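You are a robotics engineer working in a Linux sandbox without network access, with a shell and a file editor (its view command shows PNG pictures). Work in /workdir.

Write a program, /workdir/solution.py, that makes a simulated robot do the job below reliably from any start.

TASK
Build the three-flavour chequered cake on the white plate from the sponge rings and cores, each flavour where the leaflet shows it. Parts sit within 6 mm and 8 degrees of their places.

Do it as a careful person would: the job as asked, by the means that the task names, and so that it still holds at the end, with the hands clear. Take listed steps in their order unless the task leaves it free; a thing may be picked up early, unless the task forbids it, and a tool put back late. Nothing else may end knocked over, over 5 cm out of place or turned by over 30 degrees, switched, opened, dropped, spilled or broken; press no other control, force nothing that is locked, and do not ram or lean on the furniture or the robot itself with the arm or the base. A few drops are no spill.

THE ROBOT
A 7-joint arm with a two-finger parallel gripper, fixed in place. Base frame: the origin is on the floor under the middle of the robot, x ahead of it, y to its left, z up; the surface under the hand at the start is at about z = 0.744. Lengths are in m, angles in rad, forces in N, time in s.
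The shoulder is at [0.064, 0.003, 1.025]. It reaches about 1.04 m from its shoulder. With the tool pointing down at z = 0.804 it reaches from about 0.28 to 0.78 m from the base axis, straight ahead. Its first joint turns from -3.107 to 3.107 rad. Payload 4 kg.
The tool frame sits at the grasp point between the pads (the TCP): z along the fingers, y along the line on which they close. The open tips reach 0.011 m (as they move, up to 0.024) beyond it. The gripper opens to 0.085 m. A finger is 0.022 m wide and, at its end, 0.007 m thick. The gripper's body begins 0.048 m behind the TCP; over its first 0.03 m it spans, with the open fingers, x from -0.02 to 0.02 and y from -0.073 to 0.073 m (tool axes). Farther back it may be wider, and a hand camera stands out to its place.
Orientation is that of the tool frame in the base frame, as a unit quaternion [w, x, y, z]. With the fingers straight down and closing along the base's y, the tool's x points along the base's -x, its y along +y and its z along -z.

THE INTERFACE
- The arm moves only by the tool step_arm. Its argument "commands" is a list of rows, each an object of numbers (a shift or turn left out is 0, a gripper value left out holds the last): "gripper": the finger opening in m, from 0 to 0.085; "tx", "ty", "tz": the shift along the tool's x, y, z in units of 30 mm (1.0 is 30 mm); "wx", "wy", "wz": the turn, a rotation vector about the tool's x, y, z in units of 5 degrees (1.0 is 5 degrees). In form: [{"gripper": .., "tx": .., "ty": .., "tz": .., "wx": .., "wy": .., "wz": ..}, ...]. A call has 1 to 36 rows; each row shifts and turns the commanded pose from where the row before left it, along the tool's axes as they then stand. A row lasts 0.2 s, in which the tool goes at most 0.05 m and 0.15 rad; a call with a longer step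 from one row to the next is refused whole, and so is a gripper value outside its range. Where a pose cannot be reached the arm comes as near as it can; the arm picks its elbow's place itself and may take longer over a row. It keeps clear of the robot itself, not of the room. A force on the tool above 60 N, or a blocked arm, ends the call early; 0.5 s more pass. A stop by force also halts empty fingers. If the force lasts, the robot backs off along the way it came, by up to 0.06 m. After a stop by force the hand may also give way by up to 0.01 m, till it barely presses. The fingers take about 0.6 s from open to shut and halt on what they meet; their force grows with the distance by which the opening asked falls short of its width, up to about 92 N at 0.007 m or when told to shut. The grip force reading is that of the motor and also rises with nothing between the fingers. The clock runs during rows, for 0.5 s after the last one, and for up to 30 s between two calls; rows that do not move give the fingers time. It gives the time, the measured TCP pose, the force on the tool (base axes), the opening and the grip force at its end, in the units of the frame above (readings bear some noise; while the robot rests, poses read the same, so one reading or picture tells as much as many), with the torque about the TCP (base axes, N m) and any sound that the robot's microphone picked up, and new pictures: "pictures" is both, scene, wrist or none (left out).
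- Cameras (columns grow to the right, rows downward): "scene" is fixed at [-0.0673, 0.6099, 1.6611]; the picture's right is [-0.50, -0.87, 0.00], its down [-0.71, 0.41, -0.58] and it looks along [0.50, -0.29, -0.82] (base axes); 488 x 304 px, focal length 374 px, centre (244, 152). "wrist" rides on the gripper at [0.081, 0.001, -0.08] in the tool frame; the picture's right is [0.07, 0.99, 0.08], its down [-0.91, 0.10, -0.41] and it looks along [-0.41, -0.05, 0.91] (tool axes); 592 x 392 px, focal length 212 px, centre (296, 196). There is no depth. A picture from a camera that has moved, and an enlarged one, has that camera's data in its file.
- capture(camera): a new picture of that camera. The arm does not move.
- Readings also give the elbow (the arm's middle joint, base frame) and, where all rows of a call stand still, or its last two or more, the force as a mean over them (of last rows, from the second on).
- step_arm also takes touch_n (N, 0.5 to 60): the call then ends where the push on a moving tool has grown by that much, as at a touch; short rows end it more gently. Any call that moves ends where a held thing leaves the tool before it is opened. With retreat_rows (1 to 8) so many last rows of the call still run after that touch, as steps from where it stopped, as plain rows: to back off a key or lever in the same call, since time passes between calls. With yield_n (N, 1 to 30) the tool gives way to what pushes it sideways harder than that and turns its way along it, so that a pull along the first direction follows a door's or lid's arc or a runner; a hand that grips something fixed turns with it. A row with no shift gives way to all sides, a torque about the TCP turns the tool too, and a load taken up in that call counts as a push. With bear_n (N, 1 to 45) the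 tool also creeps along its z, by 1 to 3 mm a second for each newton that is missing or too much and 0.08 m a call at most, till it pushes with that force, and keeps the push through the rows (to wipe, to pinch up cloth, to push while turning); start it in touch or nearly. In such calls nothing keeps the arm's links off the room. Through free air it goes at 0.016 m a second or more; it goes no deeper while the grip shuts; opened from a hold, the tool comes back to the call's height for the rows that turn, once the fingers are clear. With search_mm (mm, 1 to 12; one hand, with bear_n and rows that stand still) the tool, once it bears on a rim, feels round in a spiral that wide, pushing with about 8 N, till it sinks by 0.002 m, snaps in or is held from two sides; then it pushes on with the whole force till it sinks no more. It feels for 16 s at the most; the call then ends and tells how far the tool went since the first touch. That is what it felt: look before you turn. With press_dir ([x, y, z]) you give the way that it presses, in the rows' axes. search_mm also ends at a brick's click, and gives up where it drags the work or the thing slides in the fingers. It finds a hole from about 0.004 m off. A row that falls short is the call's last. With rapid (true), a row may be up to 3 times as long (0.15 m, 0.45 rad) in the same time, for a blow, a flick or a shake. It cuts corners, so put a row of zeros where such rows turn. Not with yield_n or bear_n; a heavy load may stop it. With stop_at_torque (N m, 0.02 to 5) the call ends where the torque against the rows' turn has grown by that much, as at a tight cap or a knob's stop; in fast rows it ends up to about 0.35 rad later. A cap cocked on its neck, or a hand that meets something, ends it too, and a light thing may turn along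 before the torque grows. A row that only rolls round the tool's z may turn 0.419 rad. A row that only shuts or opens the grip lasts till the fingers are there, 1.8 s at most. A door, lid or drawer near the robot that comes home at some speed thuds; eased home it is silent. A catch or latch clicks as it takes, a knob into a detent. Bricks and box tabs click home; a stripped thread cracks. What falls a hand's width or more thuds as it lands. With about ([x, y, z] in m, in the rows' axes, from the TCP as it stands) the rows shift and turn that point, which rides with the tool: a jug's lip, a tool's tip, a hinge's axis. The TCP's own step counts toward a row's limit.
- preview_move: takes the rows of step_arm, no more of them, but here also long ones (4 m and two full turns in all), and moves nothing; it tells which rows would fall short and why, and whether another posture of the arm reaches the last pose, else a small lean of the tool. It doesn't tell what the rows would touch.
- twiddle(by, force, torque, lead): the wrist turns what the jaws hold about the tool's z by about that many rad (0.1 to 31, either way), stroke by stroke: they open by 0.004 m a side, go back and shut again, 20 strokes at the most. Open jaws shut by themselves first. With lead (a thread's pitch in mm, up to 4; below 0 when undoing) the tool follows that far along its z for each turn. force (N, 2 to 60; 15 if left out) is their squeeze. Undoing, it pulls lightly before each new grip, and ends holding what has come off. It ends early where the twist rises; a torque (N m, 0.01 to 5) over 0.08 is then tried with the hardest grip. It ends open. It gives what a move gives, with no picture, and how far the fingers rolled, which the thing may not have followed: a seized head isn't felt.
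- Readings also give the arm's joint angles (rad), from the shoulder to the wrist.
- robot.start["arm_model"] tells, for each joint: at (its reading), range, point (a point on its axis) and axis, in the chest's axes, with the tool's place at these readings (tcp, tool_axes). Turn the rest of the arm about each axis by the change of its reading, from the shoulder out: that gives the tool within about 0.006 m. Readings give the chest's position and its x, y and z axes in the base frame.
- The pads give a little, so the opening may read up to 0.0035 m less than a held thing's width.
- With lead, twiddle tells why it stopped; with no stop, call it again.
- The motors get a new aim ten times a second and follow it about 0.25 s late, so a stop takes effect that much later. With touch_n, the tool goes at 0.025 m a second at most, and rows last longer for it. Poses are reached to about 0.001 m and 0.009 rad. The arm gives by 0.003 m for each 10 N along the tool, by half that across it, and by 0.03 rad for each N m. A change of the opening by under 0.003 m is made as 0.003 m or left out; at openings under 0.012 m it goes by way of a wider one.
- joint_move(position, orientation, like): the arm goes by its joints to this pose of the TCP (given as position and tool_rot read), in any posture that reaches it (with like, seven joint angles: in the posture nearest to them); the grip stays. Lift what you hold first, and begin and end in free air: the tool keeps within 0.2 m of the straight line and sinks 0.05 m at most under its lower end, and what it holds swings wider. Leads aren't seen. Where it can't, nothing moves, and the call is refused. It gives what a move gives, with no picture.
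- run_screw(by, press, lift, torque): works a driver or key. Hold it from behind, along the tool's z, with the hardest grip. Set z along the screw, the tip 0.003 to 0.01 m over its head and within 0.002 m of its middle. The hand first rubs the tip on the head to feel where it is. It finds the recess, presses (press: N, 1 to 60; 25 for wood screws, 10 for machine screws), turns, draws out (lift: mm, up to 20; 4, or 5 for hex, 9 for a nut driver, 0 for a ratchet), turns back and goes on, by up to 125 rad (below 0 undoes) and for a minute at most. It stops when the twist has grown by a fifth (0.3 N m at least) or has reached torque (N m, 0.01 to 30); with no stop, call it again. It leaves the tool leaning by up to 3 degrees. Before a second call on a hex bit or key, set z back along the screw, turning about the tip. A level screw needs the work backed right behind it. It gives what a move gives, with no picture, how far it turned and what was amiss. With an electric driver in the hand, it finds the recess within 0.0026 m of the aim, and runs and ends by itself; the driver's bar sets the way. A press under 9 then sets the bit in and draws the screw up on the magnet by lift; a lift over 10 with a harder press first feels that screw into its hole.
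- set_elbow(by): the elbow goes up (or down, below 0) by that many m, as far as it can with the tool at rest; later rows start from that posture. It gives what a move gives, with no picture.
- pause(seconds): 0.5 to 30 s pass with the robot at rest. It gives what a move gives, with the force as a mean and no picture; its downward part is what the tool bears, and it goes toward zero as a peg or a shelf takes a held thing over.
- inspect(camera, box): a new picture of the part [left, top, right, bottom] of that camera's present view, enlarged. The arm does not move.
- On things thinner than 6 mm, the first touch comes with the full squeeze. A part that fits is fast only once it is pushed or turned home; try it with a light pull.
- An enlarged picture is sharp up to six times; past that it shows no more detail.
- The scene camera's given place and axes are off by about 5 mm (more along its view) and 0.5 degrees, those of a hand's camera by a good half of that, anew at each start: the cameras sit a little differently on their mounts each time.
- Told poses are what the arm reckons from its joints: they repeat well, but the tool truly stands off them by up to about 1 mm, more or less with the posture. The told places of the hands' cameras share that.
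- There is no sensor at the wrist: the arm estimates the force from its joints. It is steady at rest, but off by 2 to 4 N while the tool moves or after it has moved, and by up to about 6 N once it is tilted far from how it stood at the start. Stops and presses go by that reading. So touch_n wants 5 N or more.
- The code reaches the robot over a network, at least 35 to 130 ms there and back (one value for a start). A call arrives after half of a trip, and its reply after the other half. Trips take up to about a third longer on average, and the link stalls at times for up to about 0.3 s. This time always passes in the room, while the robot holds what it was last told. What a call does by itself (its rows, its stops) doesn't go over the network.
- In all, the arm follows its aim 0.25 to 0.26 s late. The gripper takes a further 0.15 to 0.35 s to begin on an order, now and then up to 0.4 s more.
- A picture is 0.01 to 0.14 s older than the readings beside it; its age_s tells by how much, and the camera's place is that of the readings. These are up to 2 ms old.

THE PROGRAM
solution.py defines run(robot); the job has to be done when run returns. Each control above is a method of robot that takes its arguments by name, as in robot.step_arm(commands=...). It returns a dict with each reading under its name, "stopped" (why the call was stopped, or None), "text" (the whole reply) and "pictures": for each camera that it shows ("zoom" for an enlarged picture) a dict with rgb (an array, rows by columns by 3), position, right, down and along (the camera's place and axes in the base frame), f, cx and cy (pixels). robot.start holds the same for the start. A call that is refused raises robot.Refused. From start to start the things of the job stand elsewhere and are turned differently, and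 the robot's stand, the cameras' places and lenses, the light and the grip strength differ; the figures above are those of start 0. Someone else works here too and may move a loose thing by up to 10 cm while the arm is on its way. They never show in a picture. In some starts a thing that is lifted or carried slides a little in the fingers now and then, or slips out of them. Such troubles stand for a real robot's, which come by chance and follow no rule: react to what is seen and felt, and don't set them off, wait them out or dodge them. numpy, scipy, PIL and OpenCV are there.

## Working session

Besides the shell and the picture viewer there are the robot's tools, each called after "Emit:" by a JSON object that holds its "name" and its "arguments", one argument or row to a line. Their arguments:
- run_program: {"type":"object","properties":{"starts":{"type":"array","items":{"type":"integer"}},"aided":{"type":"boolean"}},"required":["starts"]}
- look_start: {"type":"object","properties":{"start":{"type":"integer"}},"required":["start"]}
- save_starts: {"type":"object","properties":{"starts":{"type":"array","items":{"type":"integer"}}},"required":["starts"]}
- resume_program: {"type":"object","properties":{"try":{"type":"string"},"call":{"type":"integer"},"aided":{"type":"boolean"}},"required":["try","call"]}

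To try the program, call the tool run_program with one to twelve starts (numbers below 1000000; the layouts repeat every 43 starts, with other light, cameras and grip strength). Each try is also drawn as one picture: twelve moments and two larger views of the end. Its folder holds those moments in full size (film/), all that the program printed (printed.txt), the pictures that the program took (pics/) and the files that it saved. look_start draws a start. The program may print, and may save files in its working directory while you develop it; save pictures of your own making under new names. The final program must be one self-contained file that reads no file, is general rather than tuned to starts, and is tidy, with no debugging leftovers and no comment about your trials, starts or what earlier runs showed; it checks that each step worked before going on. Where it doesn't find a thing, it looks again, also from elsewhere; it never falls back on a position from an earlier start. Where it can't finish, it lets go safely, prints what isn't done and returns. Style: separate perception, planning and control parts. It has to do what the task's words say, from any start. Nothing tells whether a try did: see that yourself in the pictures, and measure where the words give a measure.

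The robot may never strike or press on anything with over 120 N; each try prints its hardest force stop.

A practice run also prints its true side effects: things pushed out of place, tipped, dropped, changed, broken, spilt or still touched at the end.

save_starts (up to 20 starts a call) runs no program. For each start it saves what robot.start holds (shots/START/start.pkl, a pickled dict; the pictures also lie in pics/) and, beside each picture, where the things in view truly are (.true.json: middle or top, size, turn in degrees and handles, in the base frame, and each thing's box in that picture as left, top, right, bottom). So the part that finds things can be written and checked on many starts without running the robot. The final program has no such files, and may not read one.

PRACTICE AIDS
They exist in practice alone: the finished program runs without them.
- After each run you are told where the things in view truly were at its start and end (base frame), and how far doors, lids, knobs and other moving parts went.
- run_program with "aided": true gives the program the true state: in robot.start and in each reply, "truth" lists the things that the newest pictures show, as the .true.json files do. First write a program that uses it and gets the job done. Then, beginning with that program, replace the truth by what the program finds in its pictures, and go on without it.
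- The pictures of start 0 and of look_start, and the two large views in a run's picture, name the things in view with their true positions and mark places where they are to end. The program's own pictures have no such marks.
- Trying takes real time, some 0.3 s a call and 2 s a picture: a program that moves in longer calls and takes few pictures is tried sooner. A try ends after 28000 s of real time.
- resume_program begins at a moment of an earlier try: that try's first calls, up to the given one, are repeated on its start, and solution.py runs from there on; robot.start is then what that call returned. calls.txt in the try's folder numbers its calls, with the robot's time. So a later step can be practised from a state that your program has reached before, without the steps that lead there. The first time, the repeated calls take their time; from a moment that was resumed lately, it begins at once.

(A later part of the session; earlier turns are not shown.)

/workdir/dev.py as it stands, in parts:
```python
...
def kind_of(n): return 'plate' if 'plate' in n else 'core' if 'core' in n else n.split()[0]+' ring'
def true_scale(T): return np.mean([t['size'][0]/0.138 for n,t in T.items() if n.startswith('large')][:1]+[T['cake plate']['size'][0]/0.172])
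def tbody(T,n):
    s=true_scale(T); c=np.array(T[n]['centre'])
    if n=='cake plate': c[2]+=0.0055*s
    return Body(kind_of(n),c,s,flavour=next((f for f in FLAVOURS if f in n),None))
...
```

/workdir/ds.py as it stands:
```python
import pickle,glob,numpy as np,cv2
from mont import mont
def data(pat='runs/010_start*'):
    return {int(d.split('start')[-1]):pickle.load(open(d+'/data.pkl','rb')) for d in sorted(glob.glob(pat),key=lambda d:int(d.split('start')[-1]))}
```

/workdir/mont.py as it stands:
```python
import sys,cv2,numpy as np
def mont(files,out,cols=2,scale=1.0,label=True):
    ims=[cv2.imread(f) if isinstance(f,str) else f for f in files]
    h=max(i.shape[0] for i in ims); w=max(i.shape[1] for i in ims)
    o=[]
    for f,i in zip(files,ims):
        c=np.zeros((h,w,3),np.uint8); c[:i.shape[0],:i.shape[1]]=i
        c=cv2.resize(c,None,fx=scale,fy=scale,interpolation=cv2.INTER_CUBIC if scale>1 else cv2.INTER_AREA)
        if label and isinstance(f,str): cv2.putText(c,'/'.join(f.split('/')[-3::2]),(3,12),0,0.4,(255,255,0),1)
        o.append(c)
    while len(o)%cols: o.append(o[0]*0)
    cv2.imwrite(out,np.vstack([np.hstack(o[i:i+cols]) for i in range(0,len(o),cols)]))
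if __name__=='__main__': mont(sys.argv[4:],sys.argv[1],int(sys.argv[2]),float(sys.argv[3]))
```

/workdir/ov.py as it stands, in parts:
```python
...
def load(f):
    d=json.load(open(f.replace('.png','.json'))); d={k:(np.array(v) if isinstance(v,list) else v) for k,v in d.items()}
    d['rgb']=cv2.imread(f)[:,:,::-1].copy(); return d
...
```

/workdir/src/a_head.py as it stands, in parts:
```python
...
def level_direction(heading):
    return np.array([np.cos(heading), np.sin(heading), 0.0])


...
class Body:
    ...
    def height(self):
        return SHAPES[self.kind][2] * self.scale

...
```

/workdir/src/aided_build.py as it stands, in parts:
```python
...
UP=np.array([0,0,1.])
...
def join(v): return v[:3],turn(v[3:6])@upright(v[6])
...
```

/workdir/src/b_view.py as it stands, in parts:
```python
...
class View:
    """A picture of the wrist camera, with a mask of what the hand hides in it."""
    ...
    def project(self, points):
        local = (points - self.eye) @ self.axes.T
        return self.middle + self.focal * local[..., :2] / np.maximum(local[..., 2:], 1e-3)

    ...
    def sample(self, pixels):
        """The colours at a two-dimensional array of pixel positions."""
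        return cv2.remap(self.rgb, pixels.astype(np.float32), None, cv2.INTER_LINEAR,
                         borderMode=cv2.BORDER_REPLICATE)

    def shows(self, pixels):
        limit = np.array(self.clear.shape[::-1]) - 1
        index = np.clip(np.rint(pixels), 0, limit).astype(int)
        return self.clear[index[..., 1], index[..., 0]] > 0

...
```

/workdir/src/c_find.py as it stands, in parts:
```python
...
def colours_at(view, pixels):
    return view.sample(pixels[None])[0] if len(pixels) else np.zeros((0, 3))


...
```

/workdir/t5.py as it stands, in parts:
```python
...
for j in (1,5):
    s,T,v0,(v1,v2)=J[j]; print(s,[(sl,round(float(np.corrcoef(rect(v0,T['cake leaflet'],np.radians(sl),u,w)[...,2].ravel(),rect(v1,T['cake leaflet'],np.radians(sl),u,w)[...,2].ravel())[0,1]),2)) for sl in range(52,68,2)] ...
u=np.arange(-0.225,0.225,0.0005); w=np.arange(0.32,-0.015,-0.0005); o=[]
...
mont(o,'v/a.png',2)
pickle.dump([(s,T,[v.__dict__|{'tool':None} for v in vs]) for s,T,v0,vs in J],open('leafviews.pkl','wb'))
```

View /workdir/v/a.png

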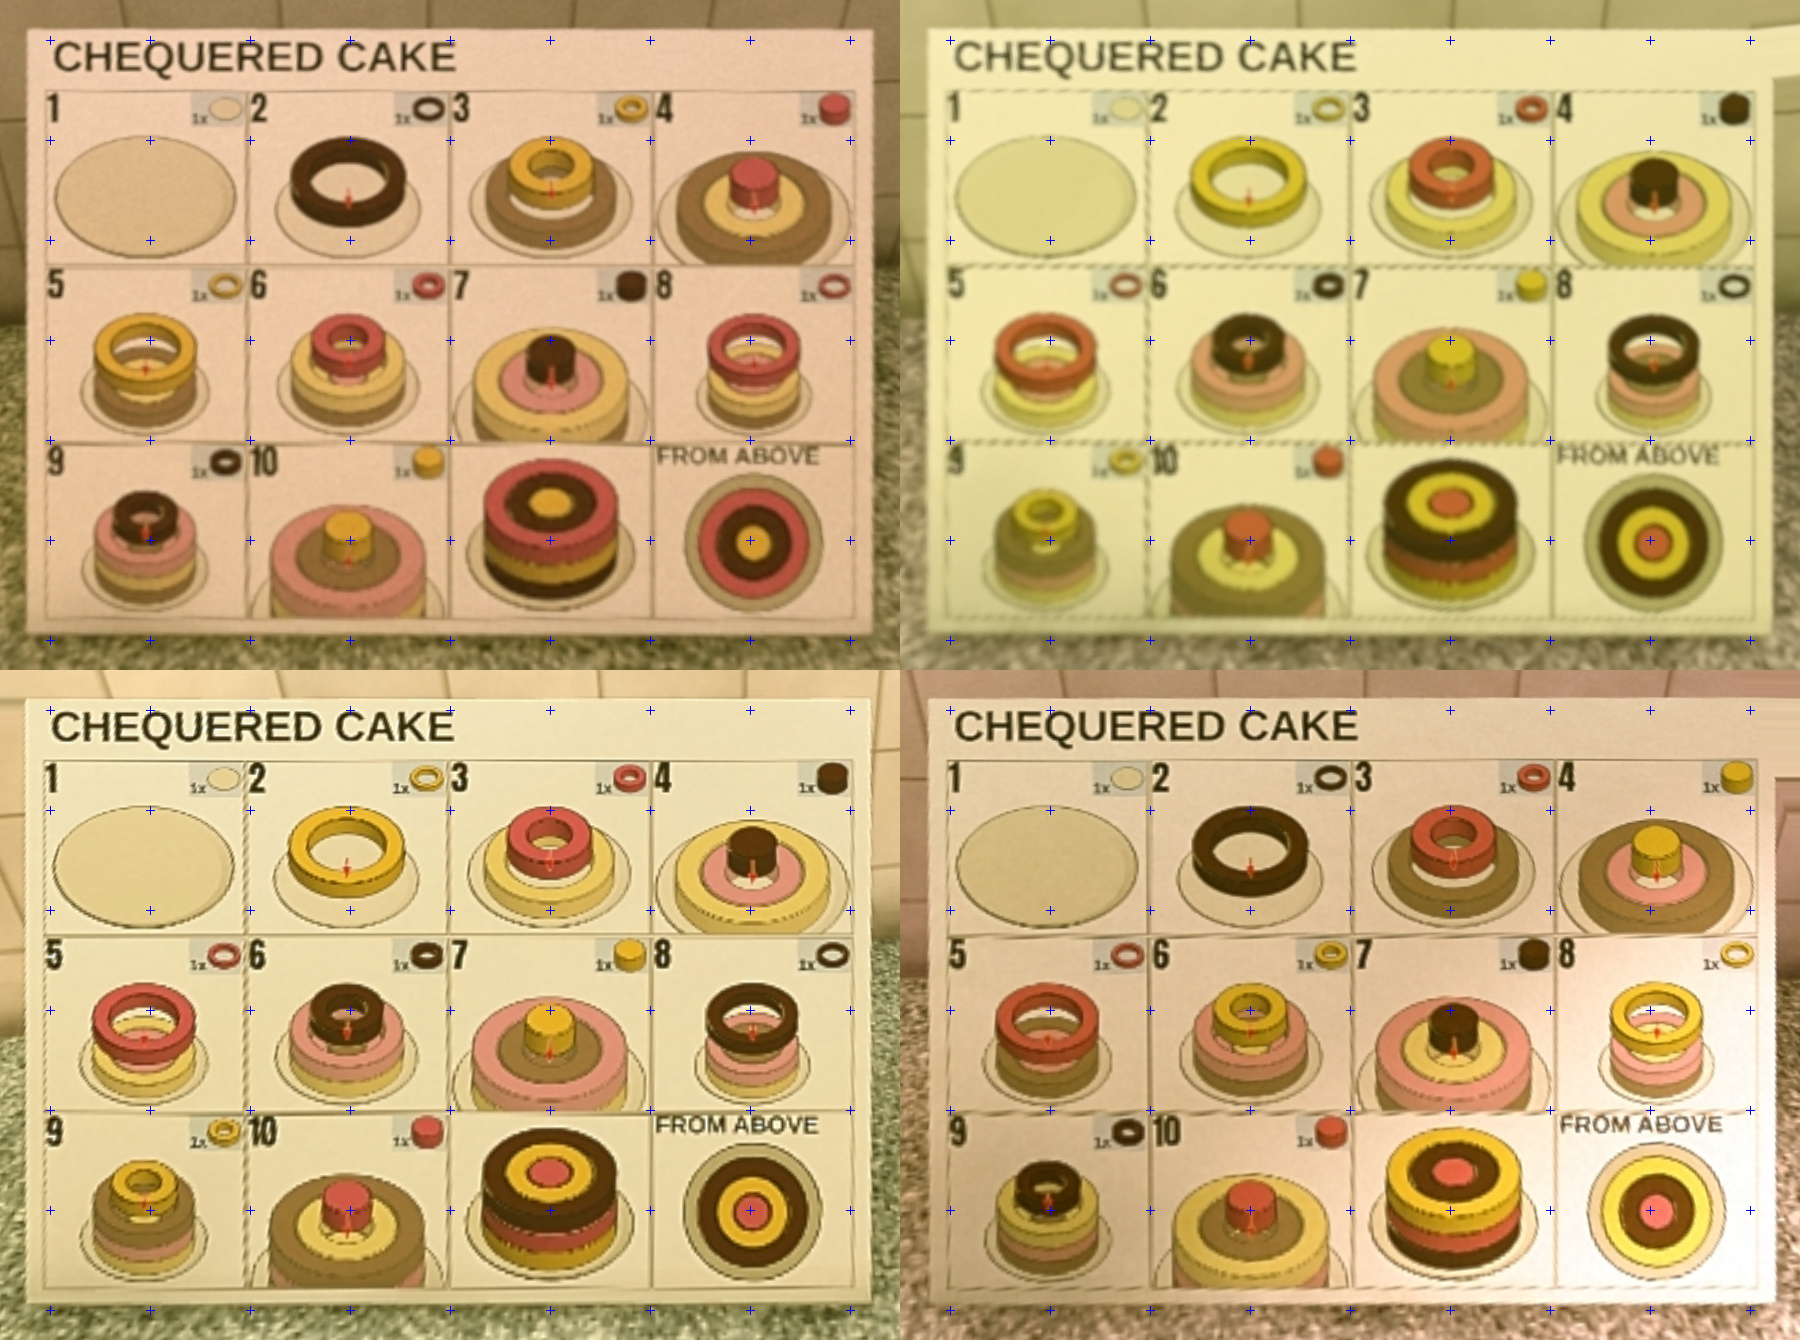

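```bash
cd /workdir && export OMP_NUM_THREADS=1 OPENBLAS_NUM_THREADS=1; cat > src/d_leaf.py <<'EOF'
# ---- Reading the leaflet --------------------------------------------------------------

SHEET_WIDTH, SHEET_HEIGHT, SHEET_SLOPE = 0.42, 0.302, np.radians(61)
SHEET_CELL = 0.002
PANEL_WIDTH, PANEL_HEIGHT = 0.1005, 0.087
PANELS_CORNER = (0.009, 0.030)
# Steps 2 to 10 each draw the part to add in full colour over the faded cake so far:
# how far under the panel's top its middle lies, its half width and its half height.
STEP_DRAWINGS = [(0.045, 0.029, 0.022), (0.041, 0.021, 0.018), (0.045, 0.012, 0.012),
                 (0.044, 0.025, 0.020), (0.040, 0.018, 0.016), (0.047, 0.012, 0.012),
                 (0.042, 0.023, 0.018), (0.038, 0.016, 0.014), (0.047, 0.012, 0.012)]


class Sheet(NamedTuple):
    """The leaflet's printed face: its top left corner, and the way that it leans back."""
    corner: np.ndarray
    heading: float
    match: float = 0.0

    @property
    def axes(self):
        """Rows: to the right, down the sheet, and into it."""
        right = level_direction(self.heading - np.pi / 2)
        down = -level_direction(self.heading) * np.cos(SHEET_SLOPE) - UP * np.sin(SHEET_SLOPE)
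        return np.array([right, down, np.cross(right, down)])

    @property
    def middle(self):
        return self.points(np.array([SHEET_WIDTH, SHEET_HEIGHT]) / 2)

    def points(self, spots):
        return self.corner + spots @ self.axes[:2]

    def distance(self, points):
        """The distance of points from the sheet and from its stand behind it."""
        half = np.array([SHEET_WIDTH, SHEET_HEIGHT, 0.17]) / 2
        beyond = np.abs((points - self.corner) @ self.axes.T - half) - half
        return np.linalg.norm(np.maximum(beyond, 0), axis=-1) + np.minimum(beyond.max(-1), 0)


def panel_spot(panel, right, down):
    """The spot on the sheet that lies so far from the middle of a panel's upper edge."""
    row, column = divmod(panel, 4)
    return np.add(PANELS_CORNER, ((column + 0.5) * PANEL_WIDTH + right, row * PANEL_HEIGHT + down))


def sheet_template():
    """Where the sheet bears ink, whatever the flavours are."""
    ink = np.zeros((round(SHEET_HEIGHT / SHEET_CELL), round(SHEET_WIDTH / SHEET_CELL)), np.float32)

    def blot(spot, half_width, half_height, depth):
        size = (2 * half_width / SHEET_CELL, 2 * half_height / SHEET_CELL)
        cv2.ellipse(ink, (tuple(spot / SHEET_CELL), size, 0), depth, -1)

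    for step, (down, half_width, half_height) in enumerate(STEP_DRAWINGS):
        panel, kind = step + 1, KINDS[step % 3]
        cake = (0.062, 0.039, 0.028) if kind == "core" else (0.056, 0.026, 0.023)
        blot(panel_spot(panel, 0, cake[0]), *cake[1:], 0.45 if step else 0.0)
        blot(panel_spot(panel, 0, down), half_width, half_height, 0.85)
        if kind == "large ring":
            blot(panel_spot(panel, 0, down), 0.63 * half_width, 0.42 * half_height, 0.2)
        blot(panel_spot(panel, 0.0395, 0.009), 0.008, 0.007, 0.7)
        blot(panel_spot(panel, -0.045, 0.009), 0.004, 0.008, 0.6)
    blot(panel_spot(10, 0, 0.043), 0.035, 0.036, 0.85)
    blot(panel_spot(11, 0, 0.050), 0.028, 0.028, 0.85)
    ink[4:11, 7:107] = 0.4  # the title
    return cv2.GaussianBlur(ink, (0, 0), 1.0)


def match_sheet(view, template, middle, heading, margin):
    """The best place for the sheet in the plane through `middle`, up to `margin` to a side."""
    plane = Sheet(middle, heading)
    half_width, half_height = SHEET_WIDTH / 2 + margin, SHEET_HEIGHT / 2 + 0.02
    spots = np.dstack(np.meshgrid(np.arange(-half_width, half_width, SHEET_CELL),
                                  np.arange(-half_height, half_height, SHEET_CELL)))
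    blue = cv2.GaussianBlur(view.sample(view.project(plane.points(spots)))[..., 2], (0, 0), 1.0)
    paper = cv2.blur(cv2.morphologyEx(blue, cv2.MORPH_CLOSE, np.ones((41, 41))), (9, 9))
    scores = cv2.matchTemplate(1 - (blue + 5) / (paper + 5), template, cv2.TM_CCOEFF_NORMED)
    _, match, _, (column, row) = cv2.minMaxLoc(scores)
    return Sheet(plane.points(spots[row, column]), heading, match)


def find_sheet(view, plate, counter_level):
    """The leaflet, which stands on the counter somewhere behind the plate, or None."""
    template = sheet_template()
    middle = np.r_[plate.centre[:2] + [0.26, 0],
                   counter_level + SHEET_HEIGHT / 2 * np.sin(SHEET_SLOPE)]
    heading = 0.0
    for count, depth_step, heading_step, margin in ((6, 0.03, 0.09, 0.32), (2, 0.01, 0.035, 0.03),
                                                    (2, 0.004, 0.015, 0.02)):
        steps = range(-count, count + 1)
        sheet = max((match_sheet(view, template, middle + [i * depth_step, 0, 0],
                                 heading + j * heading_step, margin)
                     for i, j in product(steps, steps)), key=lambda found: found.match)
        middle, heading = sheet.middle, sheet.heading
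    return sheet if sheet.match > 0.65 else None


def sheet_box(view, sheet):
    """The part of the picture that the sheet fills: left, top, right, bottom."""
    corners = np.array(list(product((0, SHEET_WIDTH), (0, SHEET_HEIGHT))))
    pixels = np.clip(view.project(sheet.points(corners)), 0, view.clear.shape[::-1])
    return [int(value) for value in np.r_[pixels.min(0), pixels.max(0)]]


def read_recipe(view, sheet):
    """The kind and flavour of each of the nine steps, or None where the colours are unclear."""
    colours = []
    for step, (down, half_width, half_height) in enumerate(STEP_DRAWINGS):
        spots = panel_spot(step + 1, 0, down) + 0.78 * np.c_[half_width * COS, half_height * SIN]
        pixels = view.project(sheet.points(spots))
        if view.shows(pixels).mean() < 0.7:
            return None
        colours.append(np.median(colours_at(view, pixels[view.shows(pixels)]), axis=0) + 1)
    red, green, _ = np.transpose(colours)
    yellowness = green / red
    by_red = np.argsort(red)
    by_hue = sorted(by_red[3:], key=lambda step: yellowness[step])
    if (red[by_red[3]] < 1.15 * red[by_red[2]]
            or yellowness[by_hue[3]] < 1.1 * yellowness[by_hue[2]]):
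        return None
    recipe = [(KINDS[step % 3],
               "cocoa" if step in by_red[:3] else "cherry" if step in by_hue[:3] else "lemon")
              for step in range(len(STEP_DRAWINGS))]
    return recipe if len(set(recipe)) == len(recipe) else None


EOF
cat > t6.py <<'EOF'
from dev import *
import pickle
o=[]
for s,T,vs in pickle.load(open('leafviews.pkl','rb')):
    V=[]
    for d in vs: v=View.__new__(View); v.__dict__=d; V.append(v)
    pl=tbody(T,'cake plate'); t=time.time(); sh=find_sheet(V[0],pl,pl.centre[2]-0.0305); t=time.time()-t
    if sh is None: print(s,'none'); continue
    L=T['cake leaflet']; r=[read_recipe(v,sh) for v in V]
    print(s,'%.2f %.1fs'%(sh.match,t),round(np.degrees(sh.heading)-90-L['yaw'],1),(sh.axes@(sh.middle-L['centre'])*1e3).round(),[x and ' '.join(f[:2] for k,f in x) for x in r])
    sp=np.dstack(np.meshgrid(np.arange(0,.42,.001),np.arange(0,.302,.001))); im=V[1].sample(V[1].project(sh.points(sp)))[:,:,::-1].astype('u1').copy()
    for st,(dn,a,b) in enumerate(STEP_DRAWINGS): cv2.ellipse(im,(tuple(panel_spot(st+1,0,dn)*1e3),(1560*a,1560*b),0),(255,0,0),1)
    cv2.putText(im,str(s),(300,20),0,0.6,(255,0,0)); o.append(im)
mont(o[4:16],'v/a.png',4)
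EOF
python3 t6.py
```

```text
2 0.89 1.6s 0.2 [  0.   9. -21.] ['co le ch le ch co ch co le', 'co le ch le ch co ch co le']
4 0.92 1.4s -0.2 [  0.   9. -22.] ['le ch co ch co le co le ch', 'le ch co ch co le co le ch']
6 0.92 1.4s -0.0 [ -0.  10. -20.] ['le ch co ch co le co le ch', 'le ch co ch co le co le ch']
8 0.89 1.1s -0.2 [  0.  10. -22.] ['co ch le ch le co le co ch', 'co ch le ch le co le co ch']
13 0.89 1.4s 0.0 [  1.  11. -20.] ['le ch co ch co le co le ch', 'le ch co ch co le co le ch']
15 0.90 1.5s -0.3 [  1.  10. -21.] ['co le ch le ch co ch co le', 'co le ch le ch co ch co le']
23 0.91 1.5s 0.2 [  1.   9. -22.] ['le ch co ch co le co le ch', 'le ch co ch co le co le ch']
46 0.92 1.5s -0.3 [ -0.  11. -22.] ['ch le co le co ch co ch le', None]
50 0.90 1.5s 0.2 [ -1.  10. -20.] ['le co ch co ch le ch le co', 'le co ch co ch le ch le co']
54 0.91 1.4s -0.5 [  1.  11. -18.] ['ch le co le co ch co ch le', 'ch le co le co ch co ch le']
57 0.91 1.4s 0.2 [ -0.  11. -21.] ['le ch co ch co le co le ch', 'le ch co ch co le co le ch']
70 0.91 1.4s 0.3 [  2.  10. -22.] ['co ch le ch le co le co ch', 'co ch le ch le co le co ch']
0 0.89 1.5s 0.5 [  1.  10. -20.] ['co le ch le ch co ch co le', 'co le ch le ch co ch co le']
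1 0.90 1.4s 0.2 [  1.  11. -19.] ['co ch le ch le co le co ch', 'co ch le ch le co le co ch']
3 0.91 1.5s -0.3 [  1.  11. -22.] ['ch le co le co ch co ch le', None]
5 0.91 1.5s -0.3 [  1.  10. -21.] ['ch le co le co ch co ch le', 'ch le co le co ch co ch le']
7 0.90 1.5s 0.2 [ -2.  10. -23.] ['le co ch co ch le ch le co', 'le co ch co ch le ch le co']
11 0.89 1.4s -0.2 [  2.   9. -22.] ['ch le co le co ch co ch le', 'ch le co le co ch co ch le']
12 0.89 1.5s 0.8 [  1.   9. -20.] ['co le ch le ch co ch co le', 'co le ch le ch co ch co le']
14 0.91 1.4s 0.2 [ -0.   9. -21.] ['le ch co ch co le co le ch', 'le ch co ch co le co le ch']
16 0.91 1.5s 0.3 [  1.   9. -22.] ['ch le co le co ch co ch le', 'ch le co le co ch co ch le']
17 0.90 1.4s -0.3 [ -1.  10. -20.] ['le ch co ch co le co le ch', None]
22 0.90 1.5s 0.1 [  2.  10. -17.] ['co le ch le ch co ch co le', 'co le ch le ch co ch co le']
27 0.91 1.4s 0.3 [ -0.   8. -22.] ['co ch le ch le co le co ch', 'co ch le ch le co le co ch']
```

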